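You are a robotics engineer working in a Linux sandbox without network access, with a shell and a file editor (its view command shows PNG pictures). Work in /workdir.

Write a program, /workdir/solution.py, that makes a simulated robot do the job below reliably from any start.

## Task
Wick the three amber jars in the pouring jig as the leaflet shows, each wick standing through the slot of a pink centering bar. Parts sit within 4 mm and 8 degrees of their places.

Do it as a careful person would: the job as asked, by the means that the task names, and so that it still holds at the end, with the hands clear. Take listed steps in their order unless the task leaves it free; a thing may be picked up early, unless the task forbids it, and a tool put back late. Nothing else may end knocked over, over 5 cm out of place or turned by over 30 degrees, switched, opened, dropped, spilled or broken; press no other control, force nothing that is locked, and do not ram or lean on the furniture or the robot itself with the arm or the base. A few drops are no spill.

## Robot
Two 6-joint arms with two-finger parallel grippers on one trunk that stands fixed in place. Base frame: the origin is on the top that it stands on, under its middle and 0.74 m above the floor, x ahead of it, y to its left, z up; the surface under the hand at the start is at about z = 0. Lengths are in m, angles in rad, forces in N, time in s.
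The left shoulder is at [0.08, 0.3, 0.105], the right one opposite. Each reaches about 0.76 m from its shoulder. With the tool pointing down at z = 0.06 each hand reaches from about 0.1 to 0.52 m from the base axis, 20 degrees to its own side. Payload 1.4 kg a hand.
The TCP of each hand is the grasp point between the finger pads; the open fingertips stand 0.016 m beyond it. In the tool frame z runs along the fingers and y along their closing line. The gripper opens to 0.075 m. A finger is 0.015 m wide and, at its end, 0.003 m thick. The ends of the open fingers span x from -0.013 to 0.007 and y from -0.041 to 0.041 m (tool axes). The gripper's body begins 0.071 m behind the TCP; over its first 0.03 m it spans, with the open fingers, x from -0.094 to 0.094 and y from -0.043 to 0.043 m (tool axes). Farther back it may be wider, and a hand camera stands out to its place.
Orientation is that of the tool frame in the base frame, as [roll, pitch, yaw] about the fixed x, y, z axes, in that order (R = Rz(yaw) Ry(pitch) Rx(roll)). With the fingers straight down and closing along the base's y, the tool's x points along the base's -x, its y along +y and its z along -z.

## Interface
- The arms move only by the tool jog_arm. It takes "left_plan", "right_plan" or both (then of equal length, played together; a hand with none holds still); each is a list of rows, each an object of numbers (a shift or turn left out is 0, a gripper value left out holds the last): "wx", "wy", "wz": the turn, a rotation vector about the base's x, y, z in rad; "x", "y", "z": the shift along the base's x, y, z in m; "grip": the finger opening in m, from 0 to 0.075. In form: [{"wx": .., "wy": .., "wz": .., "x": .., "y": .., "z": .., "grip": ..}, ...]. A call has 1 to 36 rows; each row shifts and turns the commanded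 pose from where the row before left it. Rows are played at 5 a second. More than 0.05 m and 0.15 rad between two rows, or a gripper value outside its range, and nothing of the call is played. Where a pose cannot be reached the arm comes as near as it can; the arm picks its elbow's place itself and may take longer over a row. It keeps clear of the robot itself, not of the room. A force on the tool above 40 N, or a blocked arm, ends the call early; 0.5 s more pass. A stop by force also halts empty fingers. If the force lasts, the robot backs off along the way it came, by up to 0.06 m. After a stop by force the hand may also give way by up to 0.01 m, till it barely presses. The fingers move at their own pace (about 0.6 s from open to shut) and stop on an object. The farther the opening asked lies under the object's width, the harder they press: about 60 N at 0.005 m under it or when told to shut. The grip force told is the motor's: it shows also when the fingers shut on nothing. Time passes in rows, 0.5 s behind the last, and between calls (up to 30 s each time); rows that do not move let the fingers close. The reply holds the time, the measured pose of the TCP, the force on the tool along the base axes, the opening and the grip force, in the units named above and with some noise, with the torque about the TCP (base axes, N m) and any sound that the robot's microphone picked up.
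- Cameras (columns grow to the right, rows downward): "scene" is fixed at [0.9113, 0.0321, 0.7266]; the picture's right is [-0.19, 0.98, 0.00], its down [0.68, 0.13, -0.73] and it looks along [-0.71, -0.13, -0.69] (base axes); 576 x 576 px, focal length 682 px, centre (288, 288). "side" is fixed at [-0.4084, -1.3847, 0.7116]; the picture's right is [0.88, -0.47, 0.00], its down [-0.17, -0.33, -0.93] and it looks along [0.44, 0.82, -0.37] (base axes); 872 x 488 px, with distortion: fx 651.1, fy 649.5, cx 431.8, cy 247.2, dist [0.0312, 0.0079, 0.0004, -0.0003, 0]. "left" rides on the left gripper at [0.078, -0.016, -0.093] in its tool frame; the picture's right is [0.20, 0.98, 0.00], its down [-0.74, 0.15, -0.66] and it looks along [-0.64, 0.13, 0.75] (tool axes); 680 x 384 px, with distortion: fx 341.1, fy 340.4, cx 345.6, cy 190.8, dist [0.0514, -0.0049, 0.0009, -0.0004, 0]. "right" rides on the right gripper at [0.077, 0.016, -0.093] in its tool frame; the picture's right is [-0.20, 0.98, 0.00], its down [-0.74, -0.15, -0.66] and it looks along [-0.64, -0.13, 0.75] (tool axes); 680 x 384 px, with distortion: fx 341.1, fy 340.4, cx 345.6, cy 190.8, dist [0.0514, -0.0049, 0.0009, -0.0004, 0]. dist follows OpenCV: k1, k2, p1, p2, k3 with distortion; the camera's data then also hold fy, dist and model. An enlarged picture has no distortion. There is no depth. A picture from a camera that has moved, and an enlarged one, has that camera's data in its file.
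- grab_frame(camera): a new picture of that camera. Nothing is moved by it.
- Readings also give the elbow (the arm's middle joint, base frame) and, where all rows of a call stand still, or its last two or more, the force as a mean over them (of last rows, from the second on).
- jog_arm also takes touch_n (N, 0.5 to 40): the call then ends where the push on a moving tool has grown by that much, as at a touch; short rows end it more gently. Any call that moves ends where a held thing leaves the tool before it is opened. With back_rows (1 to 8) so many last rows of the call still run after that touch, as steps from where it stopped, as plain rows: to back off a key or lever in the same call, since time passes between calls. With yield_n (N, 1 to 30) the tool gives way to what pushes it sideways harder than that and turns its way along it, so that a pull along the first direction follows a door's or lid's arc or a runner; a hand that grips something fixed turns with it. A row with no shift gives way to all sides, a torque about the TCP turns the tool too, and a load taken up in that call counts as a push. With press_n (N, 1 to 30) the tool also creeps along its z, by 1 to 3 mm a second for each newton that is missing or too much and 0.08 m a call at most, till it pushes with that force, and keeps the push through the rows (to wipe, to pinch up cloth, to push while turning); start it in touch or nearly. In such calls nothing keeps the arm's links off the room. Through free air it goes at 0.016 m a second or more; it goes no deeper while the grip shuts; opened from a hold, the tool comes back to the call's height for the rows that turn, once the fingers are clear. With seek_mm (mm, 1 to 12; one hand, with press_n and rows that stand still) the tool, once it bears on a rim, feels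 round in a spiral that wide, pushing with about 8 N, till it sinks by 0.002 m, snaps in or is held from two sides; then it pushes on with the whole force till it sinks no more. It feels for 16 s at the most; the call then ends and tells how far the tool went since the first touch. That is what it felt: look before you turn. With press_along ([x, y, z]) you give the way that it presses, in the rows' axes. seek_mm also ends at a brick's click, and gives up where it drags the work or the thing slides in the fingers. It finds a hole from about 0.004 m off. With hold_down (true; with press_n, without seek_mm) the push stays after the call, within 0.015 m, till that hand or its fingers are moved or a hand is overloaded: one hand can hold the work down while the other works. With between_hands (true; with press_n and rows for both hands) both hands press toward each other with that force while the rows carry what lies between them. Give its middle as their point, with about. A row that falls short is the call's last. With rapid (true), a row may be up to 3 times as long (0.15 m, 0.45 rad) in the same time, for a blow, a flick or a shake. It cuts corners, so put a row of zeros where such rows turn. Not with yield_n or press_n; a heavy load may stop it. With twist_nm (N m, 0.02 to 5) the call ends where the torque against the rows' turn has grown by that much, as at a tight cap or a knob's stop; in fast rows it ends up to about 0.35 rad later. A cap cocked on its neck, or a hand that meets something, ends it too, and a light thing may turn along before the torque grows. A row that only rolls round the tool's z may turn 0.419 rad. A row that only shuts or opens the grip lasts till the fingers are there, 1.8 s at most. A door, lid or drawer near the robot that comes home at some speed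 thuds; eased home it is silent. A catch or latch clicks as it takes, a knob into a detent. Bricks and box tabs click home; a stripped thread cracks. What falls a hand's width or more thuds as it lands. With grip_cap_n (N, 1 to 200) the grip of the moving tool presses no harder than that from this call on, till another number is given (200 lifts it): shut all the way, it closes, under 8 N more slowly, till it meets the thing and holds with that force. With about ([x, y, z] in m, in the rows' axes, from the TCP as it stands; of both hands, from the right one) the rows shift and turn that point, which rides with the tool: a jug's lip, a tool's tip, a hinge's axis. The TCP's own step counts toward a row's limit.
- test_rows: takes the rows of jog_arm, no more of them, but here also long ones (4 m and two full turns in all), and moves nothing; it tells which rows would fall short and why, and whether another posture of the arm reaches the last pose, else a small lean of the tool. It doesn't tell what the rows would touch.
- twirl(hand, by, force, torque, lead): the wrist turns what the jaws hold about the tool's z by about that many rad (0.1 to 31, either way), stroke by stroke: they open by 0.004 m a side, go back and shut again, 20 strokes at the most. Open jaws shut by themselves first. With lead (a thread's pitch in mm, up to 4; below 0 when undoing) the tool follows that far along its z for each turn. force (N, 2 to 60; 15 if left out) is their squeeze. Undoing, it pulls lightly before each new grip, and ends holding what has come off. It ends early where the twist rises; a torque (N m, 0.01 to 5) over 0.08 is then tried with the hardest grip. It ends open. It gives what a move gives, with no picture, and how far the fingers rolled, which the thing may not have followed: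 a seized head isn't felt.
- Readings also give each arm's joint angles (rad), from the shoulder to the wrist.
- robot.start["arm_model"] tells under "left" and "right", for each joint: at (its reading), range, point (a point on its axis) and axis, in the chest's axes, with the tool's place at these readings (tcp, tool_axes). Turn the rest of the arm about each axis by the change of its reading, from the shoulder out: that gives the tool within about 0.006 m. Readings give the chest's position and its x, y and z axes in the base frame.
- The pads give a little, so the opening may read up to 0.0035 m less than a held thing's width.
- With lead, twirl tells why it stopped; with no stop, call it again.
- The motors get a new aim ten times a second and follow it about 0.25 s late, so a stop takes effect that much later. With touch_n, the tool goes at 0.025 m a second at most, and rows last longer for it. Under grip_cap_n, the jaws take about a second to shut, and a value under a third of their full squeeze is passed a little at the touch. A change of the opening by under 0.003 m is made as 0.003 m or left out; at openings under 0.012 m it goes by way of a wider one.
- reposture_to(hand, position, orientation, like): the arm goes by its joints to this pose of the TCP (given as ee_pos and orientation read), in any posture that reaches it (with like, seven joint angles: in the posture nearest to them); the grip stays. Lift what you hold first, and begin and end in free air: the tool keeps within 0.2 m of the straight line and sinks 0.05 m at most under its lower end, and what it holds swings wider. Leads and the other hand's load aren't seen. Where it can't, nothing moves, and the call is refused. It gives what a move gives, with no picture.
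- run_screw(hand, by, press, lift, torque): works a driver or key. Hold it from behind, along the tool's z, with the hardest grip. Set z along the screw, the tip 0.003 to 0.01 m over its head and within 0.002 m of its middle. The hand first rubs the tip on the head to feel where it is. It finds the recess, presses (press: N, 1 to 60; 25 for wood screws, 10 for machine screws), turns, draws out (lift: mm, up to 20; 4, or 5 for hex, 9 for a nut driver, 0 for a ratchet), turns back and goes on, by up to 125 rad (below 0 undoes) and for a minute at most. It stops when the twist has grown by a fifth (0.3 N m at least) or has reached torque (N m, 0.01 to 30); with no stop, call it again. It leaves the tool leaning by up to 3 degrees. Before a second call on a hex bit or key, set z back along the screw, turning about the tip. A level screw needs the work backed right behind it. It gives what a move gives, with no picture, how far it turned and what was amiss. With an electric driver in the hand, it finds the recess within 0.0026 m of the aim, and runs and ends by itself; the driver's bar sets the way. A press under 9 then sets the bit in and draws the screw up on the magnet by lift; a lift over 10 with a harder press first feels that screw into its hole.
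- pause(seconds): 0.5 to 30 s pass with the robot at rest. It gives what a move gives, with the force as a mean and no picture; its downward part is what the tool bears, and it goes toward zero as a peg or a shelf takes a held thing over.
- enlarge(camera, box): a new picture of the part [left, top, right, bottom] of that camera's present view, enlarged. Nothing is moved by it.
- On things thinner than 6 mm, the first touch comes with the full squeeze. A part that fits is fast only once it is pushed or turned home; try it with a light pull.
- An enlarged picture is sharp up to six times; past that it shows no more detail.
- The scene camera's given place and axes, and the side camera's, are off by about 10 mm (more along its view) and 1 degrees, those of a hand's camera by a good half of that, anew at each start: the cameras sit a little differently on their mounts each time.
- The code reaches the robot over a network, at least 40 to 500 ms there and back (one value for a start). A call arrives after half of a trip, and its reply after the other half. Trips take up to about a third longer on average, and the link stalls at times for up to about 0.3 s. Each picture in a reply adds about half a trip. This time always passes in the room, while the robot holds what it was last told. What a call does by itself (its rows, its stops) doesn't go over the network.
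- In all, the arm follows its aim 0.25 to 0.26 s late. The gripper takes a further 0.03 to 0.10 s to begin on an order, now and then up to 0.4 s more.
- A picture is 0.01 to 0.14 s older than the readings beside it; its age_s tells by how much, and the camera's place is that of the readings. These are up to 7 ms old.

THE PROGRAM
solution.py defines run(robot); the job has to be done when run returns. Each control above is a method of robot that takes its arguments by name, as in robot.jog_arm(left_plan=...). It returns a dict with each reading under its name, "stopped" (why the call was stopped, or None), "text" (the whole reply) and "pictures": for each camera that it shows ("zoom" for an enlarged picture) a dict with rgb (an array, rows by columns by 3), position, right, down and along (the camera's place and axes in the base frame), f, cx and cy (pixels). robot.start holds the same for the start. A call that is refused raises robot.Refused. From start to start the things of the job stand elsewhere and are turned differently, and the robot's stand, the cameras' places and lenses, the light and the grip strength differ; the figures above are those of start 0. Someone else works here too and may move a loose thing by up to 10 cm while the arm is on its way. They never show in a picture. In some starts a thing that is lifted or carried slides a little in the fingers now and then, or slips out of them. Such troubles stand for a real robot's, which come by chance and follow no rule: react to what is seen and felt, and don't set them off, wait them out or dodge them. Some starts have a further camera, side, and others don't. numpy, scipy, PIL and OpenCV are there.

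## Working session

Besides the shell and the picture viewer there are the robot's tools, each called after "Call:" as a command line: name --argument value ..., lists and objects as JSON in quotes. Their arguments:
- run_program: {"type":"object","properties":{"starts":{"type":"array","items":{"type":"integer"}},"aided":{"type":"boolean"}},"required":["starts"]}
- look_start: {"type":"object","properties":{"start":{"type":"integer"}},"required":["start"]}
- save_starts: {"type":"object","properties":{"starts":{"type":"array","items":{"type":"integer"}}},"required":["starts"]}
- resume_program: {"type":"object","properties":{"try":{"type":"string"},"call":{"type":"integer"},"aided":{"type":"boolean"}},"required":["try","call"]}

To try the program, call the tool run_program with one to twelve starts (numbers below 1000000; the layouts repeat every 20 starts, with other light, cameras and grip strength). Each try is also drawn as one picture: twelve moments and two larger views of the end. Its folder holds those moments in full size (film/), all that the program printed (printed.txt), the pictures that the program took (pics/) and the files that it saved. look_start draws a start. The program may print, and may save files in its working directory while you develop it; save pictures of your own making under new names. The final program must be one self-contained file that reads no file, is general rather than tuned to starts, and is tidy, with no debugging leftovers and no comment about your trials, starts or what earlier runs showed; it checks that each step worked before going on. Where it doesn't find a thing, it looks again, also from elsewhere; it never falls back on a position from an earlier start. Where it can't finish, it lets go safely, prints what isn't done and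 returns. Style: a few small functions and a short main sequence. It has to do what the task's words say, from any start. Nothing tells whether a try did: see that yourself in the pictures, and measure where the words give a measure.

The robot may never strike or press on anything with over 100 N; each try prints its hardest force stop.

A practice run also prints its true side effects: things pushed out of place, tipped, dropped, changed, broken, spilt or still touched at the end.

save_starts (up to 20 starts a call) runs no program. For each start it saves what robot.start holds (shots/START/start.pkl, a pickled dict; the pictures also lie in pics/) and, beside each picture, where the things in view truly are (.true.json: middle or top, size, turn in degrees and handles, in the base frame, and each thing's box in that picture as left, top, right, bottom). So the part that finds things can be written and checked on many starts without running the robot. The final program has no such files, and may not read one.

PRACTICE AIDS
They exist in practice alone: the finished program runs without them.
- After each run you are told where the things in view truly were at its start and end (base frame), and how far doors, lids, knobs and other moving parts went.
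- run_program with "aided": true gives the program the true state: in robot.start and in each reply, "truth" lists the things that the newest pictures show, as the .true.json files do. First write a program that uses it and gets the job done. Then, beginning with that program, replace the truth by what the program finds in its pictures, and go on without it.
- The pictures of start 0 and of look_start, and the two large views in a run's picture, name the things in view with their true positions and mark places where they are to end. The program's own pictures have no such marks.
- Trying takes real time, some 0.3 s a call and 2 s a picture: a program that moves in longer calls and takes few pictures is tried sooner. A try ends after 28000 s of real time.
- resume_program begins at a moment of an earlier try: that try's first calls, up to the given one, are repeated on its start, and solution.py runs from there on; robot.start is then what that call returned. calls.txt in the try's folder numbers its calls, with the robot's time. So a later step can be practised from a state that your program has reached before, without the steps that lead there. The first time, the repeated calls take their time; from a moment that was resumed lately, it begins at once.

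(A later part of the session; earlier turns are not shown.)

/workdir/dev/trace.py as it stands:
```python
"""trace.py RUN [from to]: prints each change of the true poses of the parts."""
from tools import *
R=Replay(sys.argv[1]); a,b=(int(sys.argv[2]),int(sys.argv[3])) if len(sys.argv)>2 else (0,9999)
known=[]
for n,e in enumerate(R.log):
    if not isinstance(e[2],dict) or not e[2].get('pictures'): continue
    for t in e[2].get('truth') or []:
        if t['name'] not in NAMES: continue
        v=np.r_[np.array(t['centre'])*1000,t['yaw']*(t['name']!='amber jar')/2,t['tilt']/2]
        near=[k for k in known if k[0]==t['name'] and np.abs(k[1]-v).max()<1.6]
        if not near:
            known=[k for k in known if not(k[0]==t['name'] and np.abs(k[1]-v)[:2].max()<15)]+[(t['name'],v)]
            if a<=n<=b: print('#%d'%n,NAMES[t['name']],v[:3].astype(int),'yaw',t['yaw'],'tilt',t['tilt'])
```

```bash
cd /workdir; cat src/g_finding.py src/h_cell.py
```

```text
# ---------------------------------------------------------------- finding things

SPOTS = np.array([(x, y, 0) for x in np.arange(0.06, 0.58, 0.005) for y in np.arange(-0.5, 0.5, 0.005)])
FAINT, CLEAR = 0.28, 0.35
HEADINGS = [rot(angle * DEG * Z) for angle in range(0, 360, 12)]


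def votes(colour, points, views, others, alike=()):
    """How well the points have the colour, as a mean over the views that see them before nothing of like colour."""
    total, count = np.zeros(len(points)), np.zeros(len(points))
    for view in views:
        seen, eye = np.flatnonzero(view.sees(points, others)), view.T[:3, 3]
        for body in alike:
            seen = seen[np.isinf(first_hit(eye, unit(points[seen] - eye), body, 2 * MM))]
        if len(seen):
            pixels, depth = view.project(points[seen])
            reach = 0.002 * view.focal[0] / np.median(depth)
            rgb, pixels = view.patch(pixels, 3 * reach + 4)
            fit = cv2.dilate(colour_map(rgb, colour), np.ones((2 * round(reach) + 1,) * 2))
            total[seen] += cv2.GaussianBlur(fit, (0, 0), reach / 2)[tuple(pixels.round().astype(int).T[::-1])]
            count[seen] += 1
    return total / (count + 0.3)


def guesses(colour, probes, middles, rest, views, others, count):
    """The likeliest poses by colour alone. A probe is a point and +1 or -1: whether it should have the colour."""
    alike = [body for body in others if {body.shape.colour, colour} <= {'amber', 'wick'}]
    middles = middles[votes(colour, middles + rest @ probes[0, :3], views, others, alike) > 0.2]
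    points = middles[:, None, None] + np.array([probes[:, :3] @ (turn @ rest).T for turn in HEADINGS])
    cells, which = np.unique((points.reshape(-1, 3) / 0.002).round().astype(int) @ [1 << 24, 1 << 12, 1],
                             return_index=True, return_inverse=True)[1:]
    fits = votes(colour, points.reshape(-1, 3)[cells], views, others, alike)[which].reshape(points.shape[:3])
    scores, found = fits ** (2 - probes[:, 3]) @ probes[:, 3] / np.sum(probes[:, 3] > 0), []
    while len(found) < count and scores.max(initial=0) > 0.2:
        i, k = np.unravel_index(scores.argmax(), scores.shape)
        found.append((scores[i, k], pose(middles[i], HEADINGS[k] @ rest)))
        scores[norm(middles - middles[i], axis=1) < 0.025] = 0
    return found


def find_jig(view):
    """How well the jig agrees with this one view, and its pose by that view."""
    spots = probes(box((44, -44, 128, -128), (0, 34, -34), (0,)) + box(POCKETS, (36, -36), (0,)),
                   box(range(-120, 121, 60), (65, -65), (-11,)) + box((155, -155), (25, -25), (-11,)))
    best = 0, None
    for _, T in guesses('wood', spots, SPOTS[::3] + JIG_TOP * Z, np.eye(3), [view], [], 4):
        foot = pose((BOARD_TOP - JIG_TOP) * Z, rot(np.pi * (T[0, 1] < 0) * Z))
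        jig = Body(T @ foot, JIG, spread(np.array([8, 8, 15]), 3.5))
        search(jig, [(view, jig)], [], [10, 7, 5, 3, 2])
        jig.prior = jig.local
        refine([jig], [(view, jig), (view, Body(np.eye(4), BOARD, parent=jig))], [jig], [6, 3, 2, 1])
        score, share = agreement([(view, jig)], [])
        best = max(best, (score * min(1, 1.5 * share), jig.T), key=lambda entry: entry[0])
    return best


def best_views(thing, views, others, count=4):
    """The views that show most of the thing, largest."""
    points = apply(thing.T, thing.shape.cloud)
    worth = [view.sees(points, others, thing).mean() ** 2 * np.sqrt(view.focal[0] / view.project(points)[1].mean())
             for view in views]
    return [views[i] for i in np.argsort(worth)[::-1][:count] if worth[i] > 0.15 * max(worth) + 1]


def fit_loosely(thing, views, others):
    """Fits a thing that may be some millimetres off; returns how well it then agrees."""
    pairs = [(view, thing) for view in best_views(thing, views, others)]
    search(thing, pairs, others, [5, 4, 3, 2, 1.5])
    thing.loosen(3)
    refine([thing], pairs, others, [3, 2, 1.5])
    return agreement(pairs, others, 3)[0]


def verdict(thing, pairs, others):
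    """How well a thing agrees, with the faint edges of glass made up for; neither faint nor clear if it is hidden."""
    score, share = agreement(pairs, others)
    return np.interp(share, (0.01, 0.04), ((FAINT + CLEAR) / 2, score * (1.4 if thing.kind is JARS else 1)))


def absent(thing, views, others):
    """Whether some view looks at where the thing was, and none shows its colour there."""
    points = apply(thing.T, thing.kind.probes[thing.kind.probes[:, 3] > 0, :3])
    others = [other for other in others if other is not thing]
    views = [view for view in views if view.sees(points, others).mean() > 0.8]
    return max((votes(thing.shape.colour, points, [view], others).mean() for view in views), default=1) < 0.15


def candidates(cell, kind, T):
    """What a hint may stand for: colour does not tell every heading, nor whether it leans on the board's edge."""
    angles = (0, 180) if abs(T[2, 2]) < 0.5 else range(0, 180, 30) if kind is WICKS else (0,)
    around = np.array(ring(0.02 + np.abs(kind.shape.cloud[:, :2]).max(), 0))
    heights = cell.ground(T[:3, 3] + around)
    downhill = unit((heights.max() - heights) @ around)
    for R in (rot(angle * DEG * Z) @ T[:3, :3] for angle in angles):
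        for height in np.unique(heights[heights < JIG_TOP] if heights.min() < JIG_TOP else heights):
            yield Thing(kind, kind.resting(R, T[:3, 3], lambda points: height), True)
        for tilt in (11, 22) if np.ptp(heights) and kind is not WICKS else ():
            yield Thing(kind, kind.resting(rot(np.cross(Z, downhill) * tilt * DEG) @ R, T[:3, 3], cell.ground), False)


def plausibility(cell, thing):
    """Favours things that stand upright and level, and that neither float nor sink in."""
    points = apply(thing.T, thing.shape.cloud)
    off = points[:, 2].min() - cell.ground(thing.T[None, :3, 3] if thing.level else points).min()
    return 0.03 * thing.level - 0.05 * (not thing.upright) - 25 * max(0, abs(off) - 0.002)


def identify(cell, kind, hints, views):
    """The thing that fits best near the hinted poses, after its score."""
    return max(((fit_loosely(thing, views, cell.solids()) + plausibility(cell, thing), thing)
                for T in hints for thing in candidates(cell, kind, T)), key=lambda entry: entry[0])


def find_in_places(cell, kind, views):
    """Adds the things of a kind that stand in their places and are not known yet."""
    for place in cell.places(kind):
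        lacking = [other for other in KINDS if all(thing.kind is not other for thing in cell.at(place))]
        if len(cell.all(kind)) < 3 and lacking[:1] == [kind]:
            thing = Thing(kind, place, True)
            if fit_loosely(thing, views, cell.solids()) > CLEAR:
                cell.things.append(thing)


def find(cell, kind, views, spots):
    """Adds the loose things of a kind that the views show at the spots and that are not known yet."""
    free = lambda T: all(other.shape.distance(apply(inv(other.T), T[:3, 3])) > 0.004 for other in cell.things)
    missing, ground, hints, found = 3 - len(cell.all(kind)), cell.ground(spots), [], []
    for rest, height in itertools.product(kind.rests, np.unique(ground)) if missing else []:
        middles = spots[ground == height] + (height - (kind.shape.cloud @ rest[2]).min()) * Z
        hints += guesses(kind.shape.colour, kind.probes, middles, rest, views, cell.solids(), 5)
    hints.sort(key=lambda hint: -hint[0])
    for _ in range(missing + 3):
        hints = [hint for hint in hints if free(hint[1])]
        if not hints or sum(worth > 1.8 * hints[0][0] for worth, _ in found) >= missing:
            break
        near = [norm((T - hints[0][1])[:2, 3]) < 0.025 for _, T in hints]
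        poses = {round(T[2, 2], 1): T for (vote, T), here in zip(hints[::-1], near[::-1])
                 if here and vote > 0.7 * hints[0][0]}
        score, thing = identify(cell, kind, poses.values(), views)
        thing.sure |= thing.upright and not cell.doubted
        if score + 0.5 * max(0, hints[0][0] - 0.6) > FAINT and free(thing.T):
            cell.things.append(thing)
            found.append((score * hints[0][0] * (3 if thing.upright else 2) * 0.7 ** cell.doubts(thing), thing))
        hints = [hint for hint, here in zip(hints, near) if not here]
    for _, thing in sorted(found, key=lambda entry: -entry[0])[missing:]:
        cell.things.remove(thing)


def find_all(cell, views, spots):
    for kind in KINDS:
        find_in_places(cell, kind, views)
        find(cell, kind, views, spots)


# ---------------------------------------------------------------- the workplace

def zoom_box(lens, T, points):
    """A box round the points in the picture of a camera at this pose; None if they are out of it."""
    local = apply(inv(T), points)
    flat = local[:, :2] / np.maximum(local[:, 2:], 1e-3)
    flat = flat * (1 + lens.get('dist', [0])[0] * np.minimum(np.sum(flat ** 2, 1, keepdims=True), 2))
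    pixels, size = flat * lens['f'] + (lens['cx'], lens['cy']), np.array(lens['rgb'].shape[1::-1])
    middle = (pixels.min(0) + pixels.max(0)) / 2
    half = size / 2 * np.clip(np.max((np.ptp(pixels, axis=0) + 16) / size), 1 / 5, 1)
    if np.all((middle > 0) & (middle < size)):
        middle = np.clip(middle, half, size - half)
        return [round(edge) for edge in np.r_[middle - half, middle + half]]


class Cell:
    """The robot, and what it knows of the things before it. The jig fixes the frame."""

    def __init__(self, robot):
        self.robot, self.jig, self.surveys = robot, None, 0
        self.things, self.ghosts, self.doubted, self.shunned, self.spared = [], [], [], [], [-X]
        self.arms = [Arm(self, side, robot.start) for side in ('left', 'right')]
        self.cameras, self.greys, self.aim = list(self.arms), defaultdict(list), np.eye(4)
        self.lens = robot.start['pictures']['scene']
        self.scene = Body(camera_pose(self.lens), cov=spread(12, 1))
        self.trunk = Body(np.eye(4), TRUNK)
        self.fixed, self.leaflet = [self.trunk], []

    def all(self, kind):
        return [thing for thing in self.things if thing.kind is kind]

    def solids(self):
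        return self.fixed + self.things

    def ground(self, points):
        """The height of the table, the board or the jig at these points."""
        return np.max([np.where(body.shape.distance(apply(inv(body.T), points * (X + Y) + (top - MM) * Z)) < 0, top, 0)
                       for body, top in ((self.board, BOARD_TOP), (self.jig, JIG_TOP))], 0)

    def places(self, kind):
        return [self.jig.T @ pose((x * MM, 0, kind.seat)) for x in POCKETS]

    def at(self, place):
        """The things that stand in or over the same pocket."""
        return [thing for thing in self.things if thing.parent is None and norm((thing.T - place)[:2, 3]) < 0.02]

    def over(self, place):
        """The things that reach over the pocket with any part."""
        return [thing for thing in self.things
                if norm((apply(thing.T, thing.shape.cloud) - place[:3, 3])[:, :2], axis=1).min() < 0.03]

    def forget(self, thing):
        """Gives up a thing that may not be where it was thought to be; the hands avoid it till the next search."""
        self.things.remove(thing)
        self.ghosts += [] if thing.parent else [thing]
        self.doubted.append(thing.T[:3, 3])

    def doubts(self, thing):
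        """How often a thing was given up at this spot."""
        return sum(norm((spot - thing.T[:3, 3])[:2]) < 0.015 for spot in self.doubted)

    def robot_parts(self, arms):
        return [part for arm in arms for part in arm.parts(arm.hand, arm.gap) + arm.links(arm.q) + [arm.shoulder]]

    def obstacles(self, arm, but):
        """All that the arm's hand must keep clear of, but for the things named."""
        robot = self.robot_parts([other for other in self.arms if other is not arm]) + [arm.shoulder]
        return [body for body in self.solids() + self.ghosts + self.leaflet if body not in but] + robot

    def view(self, arm=None, focus=None):
        """A new picture from an arm's camera or the scene's; with a focus, enlarged round those points if they show."""
        name, lens, parent, mount = (arm.side, arm.lens, arm.hand, arm.mount) if arm else \
            ('scene', self.lens, self.scene, np.eye(4))
        blockers = self.robot_parts([other for other in self.arms if other is not arm])
        blockers += arm.parts(arm.hand, arm.gap)[:3] if arm else []
        if focus is None:
            picture = self.robot.grab_frame(camera=name)['pictures'][name]
        else:
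            box = zoom_box(lens, parent.T @ mount, focus)
            if not box or View(lens, mount, parent, blockers).sees(focus, self.leaflet).mean() < 0.2:
                return None
            picture = self.robot.enlarge(camera=name, box=box)['pictures']['zoom']
        return self.balanced(View(picture, mount, parent, blockers), self.greys[name])

    def balanced(self, view, greys):
        """Takes the colour cast out of a view, by how the grey board looks to its camera."""
        if self.jig and len(greys) < 9:
            points = apply(self.jig.T, np.array(box(range(-220, 221, 20), range(70, 190, 15), (0,))) * MM)
            columns, rows = view.project(points[view.sees(points, self.solids())])[0].astype(int).T
            greys += [np.median(view.image[rows, columns], 0) + 1] if len(rows) > 60 else []
        if greys:
            grey = np.median(greys, 0)
            view.white = 255 * np.clip(grey / grey.max(), 0.75, 1)
        return view

    def calibrate(self, arm):
        """Finds where the arm's camera sits, from the fingers in its pictures."""
        mount, pairs = Body(arm.mount, cov=spread(np.array([4.5, 4.5, 9]), 0.4)), []
        for gap in (0.03, OPEN):
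            arm.grip(gap)
            view = View(self.robot.grab_frame(camera=arm.side)['pictures'][arm.side], np.eye(4), mount)
            pairs += [(view, finger) for finger in arm.parts(None, arm.gap)[:2]]
        search(mount, pairs, [], [5, 4, 3, 2, 1.5, 1, 1])
        refine([mount], pairs, [], [2, 1, 1])
        arm.mount = mount.T

    def anchor(self, view):
        """Looks for the jig in a view. The first to show it fixes the frame; the scene camera is set right by it."""
        score, T = find_jig(view)
        if score < 0.42:
            return False
        first = not self.jig
        if first:
            self.jig = Body(pose((*T[:2, 3], BOARD_TOP), rot(np.arctan2(T[1, 0], T[0, 0]) * Z)), JIG)
            self.board, self.leaflet = Body(self.jig.T, BOARD), [Body(self.jig.T, LEAFLET)]
            self.fixed += [self.jig, self.board]
        if view.parent is self.scene:
            self.scene.local = self.jig.T @ inv(T) @ self.scene.T
            self.scene.prior = self.scene.prior if first else self.scene.local
            refine([self.scene], [(view, self.jig), (view, self.board)], self.solids(), [2, 1])
            self.scene.expect(self.scene.T, self.scene.doubt + spread(0.2, 0.02))
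            self.cameras.append(None)
        return True

    def overview(self):
        """The scene camera's view in a list, which is empty while that camera cannot be set right."""
        view = self.view()
        return [view] if None in self.cameras or self.anchor(view) else []

    def fix(self, arm, view, q):
        """Corrects the arm by the jig and the board in a view taken at these joint angles; tells whether they showed.

        While the arm may still be far off, only a fit of the pockets' rims is believed.
        """
        hand, pairs, known = view.parent, [(view, self.jig), (view, self.board)], arm.fixes >= 3
        hand.expect(*arm.chain.predict(q)[:2])
        best = 0.2, hand.prior, None
        for spans in ([], [5, 3, 2], [12, 9, 7, 5, 3, 2], [20, 16, 12, 9, 7, 5, 3, 2]):
            hand.local = hand.prior
            search(hand, pairs[:1], self.solids(), spans)
            refine([hand], pairs, self.solids(), [5, 3, 2, 1])
            rims, share = agreement(pairs[:1], self.solids(), outlines=False)
            score = max(rims - 0.1, known and agreement(pairs[:1], self.solids())[0])
            if score > best[0] + 0.02 and share > 0.15 and hand.surprise() < 40:
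                best = score, hand.local, hand.doubt
            if best[0] > 0.45 or known and len(spans) > 3:
                break
        _, hand.local, hand.doubt = best
        if hand.doubt is None:
            return False
        arm.chain.learn(q, hand)
        arm.fixes += 1
        arm.renew()
        return True

    def station(self, arm):
        """Where an idle arm waits, its camera looking at the jig from a little before its line."""
        return arm.lookout(self.jig.T[0, 3] + 0.15, arm.sign * self.jig.T[1, 3] + 0.28, -80, 35, 0.17)

    def outlooks(self, arm):
        """Poses from which the arm's camera sees the jig and the table round it; others at each survey."""
        x, y, swing = self.jig.T[0, 3], arm.sign * self.jig.T[1, 3], (0, 1, -1)[self.surveys % 3]
        return [arm.lookout(x - 0.06, y + 0.05, -15 + 25 * swing, 0, 0.18),
                arm.lookout(x + 0.15, y + 0.1, -125, 5 - 15 * swing, 0.18),
                arm.lookout(0.21 + 0.03 * swing, 0.15, 25 + 20 * swing, 0),
                arm.lookout(0.22 - 0.04 * swing, 0.43, -90, 0), self.station(arm)]

    def start(self):
        """Raises the arms, calibrates their cameras and finds the jig."""
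        first = View(self.lens, np.eye(4), self.scene, self.robot_parts(self.arms))
        for arm in self.arms:
            arm.travel(arm.lookout(0.24, 0.24, -80, 15, 0.21), 0.2)
        for arm in self.arms:
            self.calibrate(arm)
        found = self.anchor(self.view()) or self.anchor(first)
        for x, y, heading in ((0.3, 0.42, -60), (0.15, 0.5, 20), (0.2, 0.17, -30)):
            if not found:
                for arm in self.arms:
                    arm.travel(arm.lookout(x, y, heading, 10, 0.21), 0.2)
                found = any(self.anchor(self.view(arm)) for arm in (None, *self.arms))
        if not found:
            raise Trouble('the jig is not to be seen')

    def survey(self):
        """Looks over the table with every camera."""
        views, unfixed = [], []
        for arm in self.arms:
            for T in self.outlooks(arm):
                arm.travel(arm.reachable(T), 0.17)
                views.append(self.view(arm))
                if not self.fix(arm, views[-1], arm.q):
                    unfixed.append((arm, views[-1], arm.q))
        for arm, view, q in unfixed:
            self.fix(arm, view, q)
        self.trunk.local = pose(np.mean([arm.chain.errors[6:9] for arm in self.arms], 0) * (X + Y))
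        self.surveys += 1
        if min(arm.fixes for arm in self.arms) < 2:
            raise Trouble('a hand camera does not make out the jig')
        return views + self.overview()

    def park(self, arm):
        """Sends the arm to its station, unless it is there; returns the views that this gave."""
        if norm((arm.hand.T - self.station(arm))[:3, 3]) < 0.02:
            return []
        arm.travel(self.station(arm), 0.15)
        arm.grip(OPEN)
        return [self.refresh(arm)]

    def make_way(self, arm, poses):
        """Parks the other arm, or turns it aside if the hand would come near its station over these poses."""
        other, = set(self.arms) - {arm}
        station, aside = self.station(other), other.lookout(0.33, 0.5, -55, 35, 0.17)
        parked = other.parts(Body(station), OPEN) + other.links(other.chain.solve(station)[0][0])
        if min(arm.room(shifted(T, rise * Z), OPEN, parked) for T in poses for rise in (0.03, 0.08, 0.13)) > 0.025:
            self.park(other)
        elif norm((other.hand.T - aside)[:3, 3]) > 0.02:
            other.travel(aside, 0.15)

    def refresh(self, arm):
        """Checks the arm's pose against the jig; returns the view."""
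        view = self.view(arm)
        self.fix(arm, view, arm.q)
        view.parent = arm.hand
        return view

    def zooms(self, focus):
        """Enlarged views of the points from each camera that has them in sight."""
        return [view for view in (self.view(camera, focus) for camera in self.cameras) if view]

    def close_views(self, things):
        return self.zooms(np.vstack([apply(thing.T, 1.35 * thing.shape.cloud) for thing in things]))

    def look(self, arm, things):
        """Fits the cameras and the things to close pictures; returns how well each thing agrees with them."""
        views = self.close_views(things)
        own = {thing: [(view, thing) for view in views] for thing in things}
        for thing in things:
            seek(thing, own[thing], self.solids(), 8)
        eyes = [other.hand for other in self.arms] + [self.scene]
        pairs = list(itertools.product(views, things + [self.jig, self.board]))
        refine(eyes + things, pairs, self.solids(), [3, 2, 1.5, 1])
        scores = [verdict(thing, own[thing], self.solids()) for thing in things]
        if min(scores) > CLEAR:
            arm.chain.learn(arm.q, arm.hand)
        self.scene.local = self.scene.prior
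        for other in self.arms:
            other.renew()
        return scores
```

```bash
cd /workdir; cat src/i_planning.py src/j_handling.py src/k_main.py
```

```text
# ---------------------------------------------------------------- planning

BACK, HOVER, RELEASE, GRAZE = 0.045, 0.009, 0.011, -0.002
Move = namedtuple('Move', 'cost arm thing grasp take goal entry')
NO_MOVE = Move(np.inf, *[None] * 6)


def backed(T, distance=BACK):
    """The tool's pose drawn back along the fingers."""
    return T @ pose(-distance * Z)


def least_room(cell, arm, ways, gap, obstacles):
    """The hand's clearance at its poses and well above them. The leaflet's shape is ample, so it counts for less."""
    room = min(arm.room(shifted(ways[1], 0.07 * Z), gap, obstacles + cell.leaflet) - 0.004,
               *(arm.room(T, gap, obstacles) for T in ways))
    leaflet = min(arm.room(T, gap, cell.leaflet) for T in ways)
    return min(room, max(leaflet, leaflet / 6))


def easiest(cell, arm, takes, rise, but):
    """Of tool poses the one that the arm takes best, also drawn back and raised: its cost and index.

    At a high cost the hand may graze something, as a fingertip does that slides over the board's edge.
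    """
    costs, poses, gaps = map(np.array, zip(*takes))
    ways = np.array([poses, poses @ backed(np.eye(4)), pose(rise * Z) @ poses])
    q, margin = arm.chain.solve(ways)
    margin, reach = margin.reshape(3, -1).min(0), norm(poses[:, :2, 3] - arm.shoulder.T[:2, 3], axis=1)
    costs = costs + 0.15 * q[:len(poses), 5] ** 2 + 3 * reach ** 2 + np.maximum(0, 2 - margin / (6 * DEG)) ** 2
    for failed in cell.shunned:
        costs += 5 * np.all(np.abs(ways - failed) < (0.2, 0.2, 0.2, 0.012), axis=(2, 3)).any(0)
    best, obstacles = (np.inf, 0), cell.obstacles(arm, but + cell.leaflet)
    for i in np.argsort(costs):
        if margin[i] > 2 * DEG and costs[i] < best[0] and arm.room(poses[i], gaps[i], []) > 0:
            room = least_room(cell, arm, ways[:, i], gaps[i], obstacles + arm.links(q[i])[:1])
            cost = costs[i] + max(0, 2 - room / 0.006) ** 2 + 10 * max(0, 1 - room / MM)
            if room > GRAZE and cost < best[0] and arm.may_go(poses[i], 0):
                best = min(best, (cost + 6 * (not arm.may_go(poses[i], 0.004)), i))
    return best


def taking(cell, arm, thing, grasp, place):
    """The easiest way to take the thing by this grasp where it lies so, in the thing's frame."""
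    takes = [Take(cost, turn @ T, gap) for turn in thing.kind.turns if (place @ turn @ grasp.T)[2, 2] < -0.25
             for cost, T, gap in grasp.takes]
    if not takes:
        return Take(np.inf, None, None)
    cost, i = easiest(cell, arm, [take._replace(T=place @ take.T) for take in takes], 0.02, [thing, *cell.at(place)])
    return takes[i]._replace(cost=cost)


def leaving(cell, arm, grasp, goals, entry, but):
    """The cost of bringing a part to the easiest of the goals (each after its own cost), and that goal."""
    takes = [Take(cost, goal @ grasp.T, grasp.width + RELEASE) for cost, goal in goals]
    cost, i = easiest(cell, arm, takes, entry + HOVER, but)
    return cost, goals[i][1]


def direct_moves(cell, kind, things, places):
    """For each thing and each place the easiest move between them."""
    table = [[NO_MOVE for _ in places] for _ in things]
    for arm, grasp in itertools.product(cell.arms, kind.grasps):
        takes = [taking(cell, arm, thing, grasp, thing.T) for thing in things]
        goals = [leaving(cell, arm, grasp, [(0, place @ turn) for turn in kind.turns], kind.entry, cell.at(place))
                 for place in places]
        for (row, thing, take), (k, (cost, goal)) in itertools.product(zip(table, things, takes), enumerate(goals)):
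            if take.cost + cost < row[k].cost:
                row[k] = Move(take.cost + cost, arm, thing, grasp, take, goal, kind.entry)
    return table


def righting(cell, thing, place):
    """What it would cost to stand the thing upright from this pose."""
    grasps = [grasp for grasp in thing.kind.helpers if thing.kind.stands(grasp)]
    return min(20, *(taking(cell, arm, thing, grasp, place).cost for arm in cell.arms for grasp in grasps))


def free_spots(cell, thing, radius):
    """Spots on the board before the jig with room for this radius, each after a cost for what lies near."""
    spots = apply(cell.jig.T, np.array(box(range(-200, 201, 50), (105, 150), (0,))) * MM)
    others = np.vstack([apply(other.T, other.shape.cloud) for other in cell.things if other is not thing] + cell.spared)
    rooms = norm(spots[:, None, :2] - others[:, :2], axis=2).min(1) - radius
    roomy = [i for i in np.argsort(-rooms) if rooms[i] >= min(0.012, rooms.max())]
    return [(max(0, 3 - rooms[i] / 0.012) ** 2, spots[i]) for i in roomy]


def setting_down(cell, arm, thing, grasp):
    """The cost of setting the thing on a free spot, and the pose to leave it in."""
    standing = thing.kind.stands(grasp)
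    goals = [(cost, thing.kind.resting(R @ grasp.down, spot, cell.ground))
             for cost, spot in free_spots(cell, thing, norm(thing.shape.cloud @ grasp.down[:2].T, axis=1).max())
             for R in HEADINGS[::2 if standing else 4]]
    if not standing:
        goals = [(cost + righting(cell, thing, goal), goal) for cost, goal in goals[:64] if goal[0, 2] < 0.3]
    return leaving(cell, arm, grasp, goals, 0, [thing])


def relay(cell, thing):
    """A move that sets the thing on a free spot, where it is easier to take."""
    best = NO_MOVE
    for grasp, arm in itertools.product(thing.kind.grasps + thing.kind.helpers, cell.arms):
        take = taking(cell, arm, thing, grasp, thing.T)
        if take.cost < best.cost:
            cost, goal = setting_down(cell, arm, thing, grasp)
            if take.cost + cost < best.cost:
                best = Move(take.cost + cost, arm, thing, grasp, take, goal, 0)
    return best


def cheapest(moves):
    return min(moves, key=lambda move: move.cost, default=NO_MOVE)


def next_move(cell, kind, things, places):
    """The next move toward filling the places with the things; what lies in a place's way goes first."""
    for place in places:
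        blocking = [thing for other in KINDS[KINDS.index(kind):] for thing in cell.over(place) if thing.kind is other]
        if blocking:
            if len(blocking) > 1 or blocking[0].kind is not kind:
                return relay(cell, blocking[-1])
            things, places = blocking, [place]
            break
    table = direct_moves(cell, kind, things, places)
    pairings = [[row[k] for row, k in zip(table, order)] for order in itertools.permutations(range(len(places)))]
    move = cheapest(min(pairings, key=lambda moves: sum(min(move.cost, 30) for move in moves)))
    if move.cost < 20:
        return move
    return cheapest([move._replace(cost=move.cost - 15)] + [relay(cell, thing) for thing in things])


def clearing(cell, kind, things, places):
    """A move that takes a loose neighbour out of the room that the hand needs for one of the things."""
    known = cell.things
    loose = [other for other in known if other not in things and cell.ground(other.T[None, :3, 3]) < JIG_TOP]
    cell.things = [thing for thing in known if thing not in loose]
    cost, arm, thing, _, take, _, _ = next_move(cell, kind, things, places)
    cell.things = known
    if np.isinf(cost):
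        return NO_MOVE
    hand = [part for T in (take.T, backed(take.T)) for part in arm.parts(Body(thing.T @ T), take.gap)]
    points = np.vstack([apply(part.T, part.shape.cloud) for part in hand])
    cell.spared = [points[points[:, 2] < 0.12]]
    near = [other for other in loose if clearance(hand, [other]) < min(0.008, clearance(hand, []))]
    move = cheapest(relay(cell, other) for other in near)
    cell.spared = [-X]
    return move._replace(cost=cost + 10) if np.isfinite(move.cost) else move


def plan(cell, kind, things, places):
    """The next move. Where there is none, the things are given up, so that they are looked for anew."""
    if not things:
        raise Trouble(f'a {kind.name} is not to be seen')
    move = next_move(cell, kind, things, places)
    if move.cost > 25:
        move = cheapest([move, clearing(cell, kind, things, places)])
    if np.isinf(move.cost):
        for thing in things:
            cell.forget(thing)
        raise Trouble(f'no {kind.name} can be taken where it lies')
    return move


# ---------------------------------------------------------------- handling

TIPPING = [pose(np.array((x, 0, z)) * MM) @ turned((0, tilt, 0))
           for x, z, tilt in ((2, 11, -7), (2, 5.2, -7), (-3, 5.2, -7), (-3, 0, 0), (0, 0, 0))]


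def sight(cell, arm, thing, mm):
    """Measures a resting thing anew. A fainter fit will do where it was just set in, or was lost and found again."""
    thing.loosen(mm)
    if cell.look(arm, [thing])[0] < (FAINT if mm < 2 or cell.doubts(thing) else CLEAR):
        cell.forget(thing)
        raise Trouble(f'a {thing.kind.name} is not where it was')


def approach(cell, move):
    """Brings the open fingers over the part, and looks whether all still lies where it did."""
    arm, thing = move.arm, move.thing
    cell.make_way(arm, [thing.T @ move.take.T, move.goal @ move.grasp.T])
    arm.grip(move.take.gap)
    arm.travel(backed(thing.T @ move.take.T), 0.13)
    views = [cell.refresh(arm), *cell.overview()]
    for other in [other for other in cell.things if absent(other, views, cell.solids())]:
        if absent(other, cell.close_views([other]), cell.solids()):
            cell.forget(other)
            raise Trouble(f'a {other.kind.name} has been moved')
    sight(cell, arm, thing, 4)
    arm.settle(backed(thing.T @ move.take.T, BACK - 0.008), 1.5 * MM)
    sight(cell, arm, thing, 2)


def let_go(arm, gap):
    """Opens the fingers and draws them back."""
    if arm.load:
        arm.load.loosen(2)
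        arm.load = None
    arm.grip(min(OPEN, gap))
    arm.step(backed(arm.hand.T, 0.012))
    arm.step(arm.reachable(backed(arm.hand.T, BACK - 0.012)), 0.012)


def pick(cell, move):
    """Grips the part and lifts it clear of what it stood on or in."""
    arm, thing, grasp = move.arm, move.thing, move.grasp
    holders = [place for place in cell.places(thing.kind) if thing in cell.at(place)]
    rise = max([0.01] + [(place - thing.T)[2, 3] + thing.kind.entry + HOVER for place in holders])
    if arm.advance(thing.T @ move.take.T, 0.008) < 0.004:
        arm.grip(0)
    if not arm.holds(grasp):
        let_go(arm, move.take.gap)
        cell.forget(thing)
        raise Trouble(f'the fingers did not get a {thing.kind.name}')
    arm.load, thing.grasp = thing, grasp
    thing.grip(arm, inv(grasp.T), 3)
    arm.step(arm.reachable(shifted(arm.hand.T, rise * Z)))


def threaded(cell, move):
    """The wick that the move brings a bar down on, in a list that is empty for other moves."""
    return [thing for thing in cell.at(move.goal) if thing.kind is WICKS and move.thing.kind is BARS and move.entry]


def line_up(cell, move):
    """Holds the part just over its goal, a bar over the wick's tip; returns that pose."""
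    arm, thing, unclear = move.arm, move.thing, []
    things = [thing] + (cell.at(move.goal) if move.entry else [])
    over = shifted(move.goal, (move.entry + HOVER) * Z)
    arm.travel(shifted(over, 0.003 * Z) @ inv(thing.local))
    cell.make_way(arm, [move.goal @ move.grasp.T])
    cell.refresh(arm)
    for mm in (3, 1.5, 1, 1):
        thing.grip(arm, thing.local, mm)
        for below in things[1:]:
            below.loosen(4 if below in unclear else 1)
        unclear = [other for other, score in zip(things, cell.look(arm, things)) if score < FAINT]
        if thing in unclear:
            raise Trouble(f'the {thing.kind.name} does not sit in the fingers as it was gripped')
        for wick in threaded(cell, move):
            over[:2, 3] = apply(wick.T, 0.046 * Z)[:2]
        if mm < 3 and not unclear and norm((over - thing.T)[:2, 3]) < 1.2 * MM:
            break
        arm.settle(over @ inv(thing.local))
    if unclear:
        cell.forget(unclear[0])
        raise Trouble(f'a {unclear[0].kind.name} does not show in its place')
    return over


def way_down(move, over):
    """The part's poses down to the goal. A bar is threaded on the wick, then tipped into the jar one end first."""
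    if move.thing.kind is BARS and move.entry:
        return [shifted(over, -0.02 * Z), *(move.goal @ TIPPING)]
    return [move.goal]


def is_open(arm, jar):
    """Feels with the shut fingertips whether a standing jar is open at the top."""
    above = pose(jar.T[:3, 3] + 0.058 * Z, tool_down(arm.bearing(jar.T[:3, 3]), 10 * DEG))
    arm.travel(above)
    arm.grip(0.004)
    short = arm.advance(shifted(above, -0.026 * Z))
    arm.step(above)
    return short < 0.005


def lower(cell, move):
    """Brings the part down to its goal; where it is held up, backs out and lines it up again."""
    arm, thing = move.arm, move.thing
    for slack in (1.6 * MM, 2 * MM, 4 * MM) if move.entry else (6 * MM,) * 2:
        way, mark = way_down(move, line_up(cell, move)), len(arm.trail)
        if all(arm.advance(T @ inv(thing.local), 0.004) < 0.006 for T in way) and (thing.T - move.goal)[2, 3] < slack:
            return
        arm.retrace(mark)
    for wick in threaded(cell, move):
        wick.pushed = True
    raise Trouble(f'the {thing.kind.name} does not go down')


def put(cell, move):
    """Sets the part down, lets go of it and looks how it stands. A bar's slot has drawn its wick to the middle."""
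    arm, thing = move.arm, move.thing
    lower(cell, move)
    let_go(arm, move.grasp.width + RELEASE)
    if not move.entry:
        thing.local = thing.kind.resting(thing.kind.settled(thing.T[:3, :3]), thing.T[:3, 3], cell.ground)
    thing.level, thing.pushed, thing.seatings = True, False, thing.seatings + bool(move.entry)
    sight(cell, arm, thing, 1.5 if move.entry else 7)
    for wick in threaded(cell, move):
        wick.local = shifted(move.goal, (WICKS.seat - BARS.seat) * Z)
    if thing.upright and not thing.sure:
        thing.local, thing.sure = thing.T @ turned((0 if is_open(arm, thing) else 180, 0, 0)), True
    cell.park(arm)


def unload(cell):
    """Sets down whatever a hand still holds: on a free spot or, with no way there, right below."""
    for arm in [arm for arm in cell.arms if arm.load]:
        thing = arm.load
        goal = setting_down(cell, arm, thing, thing.grasp)[1]
        try:
            arm.travel(shifted(goal, 0.02 * Z) @ inv(thing.local))
        except Trouble:
            if not arm.load:
                raise
            cell.shunned.append(arm.hand.T)
            goal = thing.kind.resting(thing.T[:3, :3], thing.T[:3, 3], cell.ground)
        arm.advance(goal @ inv(thing.local))
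        let_go(arm, thing.grasp.width + RELEASE)
        cell.forget(thing)


# ---------------------------------------------------------------- the job

def misfit(thing, place):
    """How far a thing is from a place, as a share of what is allowed."""
    off = inv(place) @ thing.T
    turn = 0 if thing.kind is JARS else np.arcsin(min(1, abs(off[1, 0])))
    return max(norm(off[:3, 3] * (1, 1, 1.3)) / 0.004, max(np.arccos(np.clip(off[2, 2], -1, 1)), turn) / (8 * DEG))


def seated(thing, place):
    """Whether it is well within what is allowed; once it has been set in again, less to spare will do."""
    return not thing.pushed and misfit(thing, place) < 0.6 + 0.15 * np.clip(thing.seatings, 1, 3)


def pending(cell, kind):
    """The things of a kind that are not in a place, and the places that lack one."""
    things, places = cell.all(kind), cell.places(kind)
    return ([thing for thing in things if not any(seated(thing, place) for place in places)],
            [place for place in places if not any(seated(thing, place) for thing in things)])


def take_stock(cell, near):
    """Looks for the things that are not accounted for: near where they were given up, then all over the table."""
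    views = [cell.refresh(arm) for arm in cell.arms] if near else []
    for arm in cell.arms if cell.surveys else []:
        views += cell.park(arm)
    if near:
        around = cell.doubted[-1] * (X + Y) + np.array(ring(0.11, 0.01, 8) + ring(0.09, 0.09, 8))
        views += cell.overview() + cell.zooms(around)
        spots = SPOTS[norm(SPOTS[:, None, :2] - np.array(cell.doubted)[-3:, :2], axis=2).min(1) < 0.13]
        find_all(cell, views, spots)
    if len(cell.things) < 9:
        find_all(cell, views + cell.survey(), SPOTS)
    cell.ghosts.clear()


def inspect(cell):
    """Measures everything once more, with the hands clear."""
    for arm in cell.arms:
        cell.park(arm)
    for place in cell.places(JARS):
        things = cell.at(place)
        for thing in things:
            thing.loosen(2 if thing.kind is WICKS else 1)
        for thing, score in zip(things, cell.look(cell.arms[0], things)):
            if score < CLEAR:
                cell.forget(thing)
                raise Trouble(f'a {thing.kind.name} does not show in its place')


def next_kind(cell):
    return next((kind for kind in KINDS if pending(cell, kind)[1]), None)


def proceed(cell, failures):
    """Makes the next move of the job, from what is seen now: jars first, then wicks, then bars."""
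    unload(cell)
    if len(cell.things) < 9 and (failures or cell.surveys < 3):
        take_stock(cell, near=bool(cell.doubted) and failures < 3)
    kind = next_kind(cell)
    if kind:
        move = plan(cell, kind, *pending(cell, kind))
        approach(cell, move)
        pick(cell, move)
        put(cell, move)
    if not next_kind(cell):
        inspect(cell)


def withdraw(cell):
    """Leaves the hands empty and clear of the work."""
    unload(cell)
    for arm in cell.arms:
        cell.park(arm)


def attempt(step, cell, *arguments):
    """Runs a step and tells whether it went through; the pose that it failed at is shunned from then on."""
    try:
        step(cell, *arguments)
        return True
    except (Trouble, cell.robot.Refused) as trouble:
        print('Trouble:', trouble)
        cell.shunned.append(cell.aim)
        return False


def work(cell):
    """Goes on till the job is done or too many moves in a row have failed."""
    failures = 0
    for _ in range(50):
        failures = 0 if attempt(proceed, cell, failures) else failures + 1
        if failures > 7 or not failures and not next_kind(cell):
            break
    any(attempt(withdraw, cell) for _ in range(3))


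def report(cell):
    for kind in KINDS:
        left = len(pending(cell, kind)[1]) if cell.jig else 3
        print(f'Not done: {left} of the 3 {kind.name}s not in place.' if left else f'All {kind.name}s are in place.')


def run(robot):
    cell = Cell(robot)
    if attempt(Cell.start, cell):
        work(cell)
    report(cell)
```

```bash
cd /workdir; cat dev/logger.py; python3 dev/trace.py 033_start225 | tail -60; wc -l runs/033_start225/dbg.txt; ls runs/033_start225
```

```text
# ---- dev only: log to dbg.txt
_DBG = []
def dbg(*a):
    _DBG.append(' '.join(str(x) for x in a))
    if globals().get('ECHO'): print(_DBG[-1], flush=True)
    else: open('dbg.txt', 'a').write(_DBG[-1] + '\n')
_NAMES = {'amber jar': 'jar', 'wooden wick': 'wick', 'centering bar': 'bar'}
def _n(cell): return '#%d' % (cell.robot.i if getattr(type(cell.robot), 'replay', 0) else len(cell.robot.log))
def _truth(cell):
    tr = cell.robot.truth or []
    for t in tr:
        if t['name'] == 'pouring jig': cell._jig = t['centre']
    return tr
def _err(cell, thing):
    tr = _truth(cell)
    if not hasattr(cell, '_jig'): return ''
    j = cell._jig
    T = np.array([[0, 1, 0, j[0]], [-1, 0, 0, j[1]], [0, 0, 1, 0.012], [0, 0, 0, 1.]]) @ inv(cell.jig.T) @ thing.T
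    ts = [t for t in tr if _NAMES.get(t['name']) == thing.kind.name]
    if not ts: return 'unseen'
    t = min(ts, key=lambda t: norm(T[:3, 3] - t['centre'])); d = (T[:3, 3] - t['centre']) * 1000
    if norm(d) > 25: return 'FAR(%.0f %.0f %.0f)' % tuple(T[:3, 3] * 1000)
    yaw = np.degrees(np.arctan2(T[1, 0], T[0, 0])); tilt = np.degrees(np.arccos(np.clip(T[2, 2], -1, 1)))
    return 'err(%.1f %.1f %.1f' % tuple(d) + ('' if thing.kind is JARS else ' y%.0f' % ((yaw - t['yaw'] + 90) % 180 - 90)) + ' t%.0f/%d z%.0f)' % (tilt, t['tilt'], t['centre'][2] * 1000)
def _tw(T): return '[%.1f %.1f %.1f|%.1f %.1f %.1f]' % tuple(to_twist(T) / ([MM] * 3 + [DEG] * 3))
def _wrap(owner, name):
    def deco(f):
        old = owner[name] if isinstance(owner, dict) else getattr(owner, name)
        new = lambda *a, **k: f(old, *a, **k)
        if isinstance(owner, dict): owner[name] = new
        else: setattr(owner, name, new)
    return deco
@_wrap(Cell, 'look')
def _(old, cell, arm, things, *a, **k):
    h0, l0, n0 = arm.hand.T, [t.local for t in things], _n(cell)
    r = old(cell, arm, things, *a, **k)
    dbg(n0, '  look hand', _tw(inv(h0) @ arm.hand.T), *['| %s %.2f %s %s' % (t.kind.name, s, _err(cell, t), 'held' + _tw(t.local @ t.grasp.T) if t.parent else 'd' + _tw(inv(l) @ t.local)) for t, s, l in zip(things, r, l0)])
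    return r
@_wrap(Cell, 'fix')
def _(old, cell, arm, view, q):
    h0 = view.parent.T; r = old(cell, arm, view, q); _truth(cell)
    dbg(_n(cell), '  fix', r, _tw(inv(h0) @ view.parent.T)); return r
@_wrap(Arm, 'advance')
def _(old, arm, T, *a, **k):
    n0 = _n(arm.cell)
    r = old(arm, T, *a, **k); dbg(n0, _n(arm.cell), '  advance short %.1f' % (r / MM), _tw(inv(T) @ arm.hand.T)); return r
@_wrap(Arm, 'settle')
def _(old, arm, T, *a, **k):
    n0 = _n(arm.cell)
    r = old(arm, T, *a, **k); dbg(n0, _n(arm.cell), '  settle', _tw(inv(T) @ arm.hand.T)); return r
@_wrap(Arm, 'grip')
def _(old, arm, gap, *a, **k):
    h0 = arm.hand.T
    r = old(arm, gap, *a, **k); dbg(_n(arm.cell), '  grip %.1f -> %.1f' % (gap / MM, arm.gap / MM), _tw(inv(h0) @ arm.hand.T)); return r
@_wrap(Arm, 'jog')
def _(old, arm, *a, **k):
    r = old(arm, *a, **k)
    if r: dbg(_n(arm.cell), '  STOPPED', r)
    return r
@_wrap(globals(), 'plan')
def _(old, cell, kind, *a):
    m = old(cell, kind, *a)
    dbg(_n(cell), 'PLAN', m.arm.side, m.thing.kind.name, (m.thing.T[:3, 3] * 1000).round(), '->', (m.goal[:3, 3] * 1000).round(), 'relay' * (not m.entry), 'g%d cost %.1f' % ((m.thing.kind.grasps + m.thing.kind.helpers).index(m.grasp), m.cost)); return m
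@_wrap(globals(), 'find')
def _(old, cell, kind, views, spots):
    known = cell.all(kind); r = old(cell, kind, views, spots)
    if len(known) < 3: dbg(_n(cell), 'FIND', kind.name, len(known), '->', len(cell.all(kind)), *[_err(cell, t) for t in cell.all(kind) if t not in known])
    return r
_tinit = Trouble.__init__
def _trouble(self, *a):
    _tinit(self, *a); dbg('TROUBLE', *a)
Trouble.__init__ = _trouble
_SNAPS = []
def _snap(cell, what, arm, things=()):
    gi = lambda t: None if t.grasp is None else (t.kind.grasps + t.kind.helpers).index(t.grasp)
    _SNAPS.append(dict(n=int(_n(cell)[1:]), what=what, arm=cell.arms.index(arm), focus=[cell.things.index(t) for t in things],
        arms=[dict(q=a.q, gap=a.gap, errors=a.chain.errors, cov=a.chain.cov, mount=a.mount, reading=a.reading) for a in cell.arms],
        things=[dict(kind=KINDS.index(t.kind), local=t.local, prior=t.prior, cov=t.cov, level=t.level, grasp=gi(t),
                     held=[i for i, a in enumerate(cell.arms) if a.load is t]) for t in cell.things],
        scene_ok=None in cell.cameras, greys={k: list(v) for k, v in cell.greys.items()}, jig=cell.jig.T, scene=(cell.scene.prior, cell.scene.cov), truejig=getattr(cell, '_jig', None)))
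@_wrap(Cell, 'look')
def _(old, cell, arm, things, *a, **k):
    _snap(cell, 'look', arm, things); return old(cell, arm, things, *a, **k)
@_wrap(Cell, 'refresh')
def _(old, cell, arm):
    _snap(cell, 'refresh', arm); return old(cell, arm)
@_wrap(Cell, 'view')
def _(old, cell, *a, **k):
    v = old(cell, *a, **k)
    if v: v.n = int(_n(cell)[1:]) - 1
    return v
_SHAPES = {id(v): k for k, v in globals().items() if isinstance(v, Shape)} | {id(v): k for k, v in FINGERS.items()}
@_wrap(globals(), 'find_in_places')
def _(old, cell, kind, views):
    if kind is JARS:
        _snap(cell, 'find', cell.arms[0]); _SNAPS[-1].update(doubted=list(cell.doubted), views=[(v.n, v.T, [(_SHAPES[id(b.shape)], b.T) for b in v.blockers]) for v in views], whites=[v.white for v in views])
    known = cell.all(kind); old(cell, kind, views)
    if len(cell.all(kind)) > len(known): dbg(_n(cell), 'FOUND IN PLACE', kind.name, *[_err(cell, t) for t in cell.all(kind) if t not in known])
#3 jar [285 230  42] yaw -90.0 tilt 0
#3 wick [395  65  58] yaw -82.0 tilt 0
#3 bar [ 306 -190   20] yaw -176.0 tilt 0
#3 jar [455 192  42] yaw 55.0 tilt 0
#3 wick [395   5  58] yaw -100.0 tilt 0
#3 bar [ 191 -209   11] yaw 50.0 tilt 8
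#3 jar [352 315  30] yaw 85.0 tilt 0
#3 wick [395 -55  58] yaw -87.0 tilt 0
#3 bar [ 412 -138   20] yaw 93.0 tilt 0
#52 jar [278  29  77] yaw -123.0 tilt 1
#61 jar [281  30  71] yaw -123.0 tilt 1
#75 jar [280  30  48] yaw -123.0 tilt 0
#99 jar [280 121  77] yaw 28.0 tilt 0
#104 jar [280 119  73] yaw 28.0 tilt 0
#118 jar [279 118  48] yaw 27.0 tilt 0
#144 jar [281 -54  80] yaw 21.0 tilt 1
#153 jar [280 -59  73] yaw 21.0 tilt 0
#167 jar [280 -58  48] yaw 21.0 tilt 0
#192 wick [278 120 139] yaw -90.0 tilt 1
#201 wick [282 117 135] yaw -91.0 tilt 0
#205 wick [280 119 133] yaw -92.0 tilt 0
#227 wick [280 117  69] yaw -92.0 tilt 0
#253 wick [280  33 138] yaw -90.0 tilt 1
#259 wick [281  30 135] yaw -90.0 tilt 0
#282 wick [279  30  69] yaw -91.0 tilt 0
#309 wick [277 -58 139] yaw -90.0 tilt 1
#318 wick [281 -56 135] yaw -89.0 tilt 0
#341 wick [281 -57  69] yaw -88.0 tilt 0
#390 bar [280 -60 134] yaw -90.0 tilt 0
#398 bar [281 -57 131] yaw -90.0 tilt 0
#426 bar [280 -59  81] yaw -90.0 tilt 0
#474 bar [278  30 135] yaw 90.0 tilt 0
#483 bar [280  32 133] yaw 90.0 tilt 1
#491 bar [280  30 133] yaw 90.0 tilt 1
#517 wick [282  34  69] yaw -90.0 tilt 0
#517 bar [280  31 135] yaw 90.0 tilt 0
#526 bar [281  32 131] yaw 90.0 tilt 0
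#531 bar [281  34 133] yaw 90.0 tilt 1
#562 wick [282  31  70] yaw -91.0 tilt 3
#562 bar [281  29  81] yaw 90.0 tilt 0
#687 bar [ 386 -171   34] yaw -48.0 tilt 3
#696 bar [ 385 -170   28] yaw -48.0 tilt 0
#705 bar [ 384 -169   20] yaw -47.0 tilt 0
#732 bar [280 116 137] yaw 90.0 tilt 4
#740 bar [279 115 128] yaw 90.0 tilt 2
#763 wick [281 120  69] yaw -90.0 tilt 0
#763 bar [281 119 136] yaw 90.0 tilt 1
#768 bar [279 117 132] yaw 90.0 tilt 0
#799 wick [280 118  69] yaw -98.0 tilt 0
#799 bar [279 117  81] yaw 89.0 tilt 0
236 runs/033_start225/dbg.txt
calls.txt
dbg.txt
film
film.png
log.pkl
pics
printed.txt
solution.py
```

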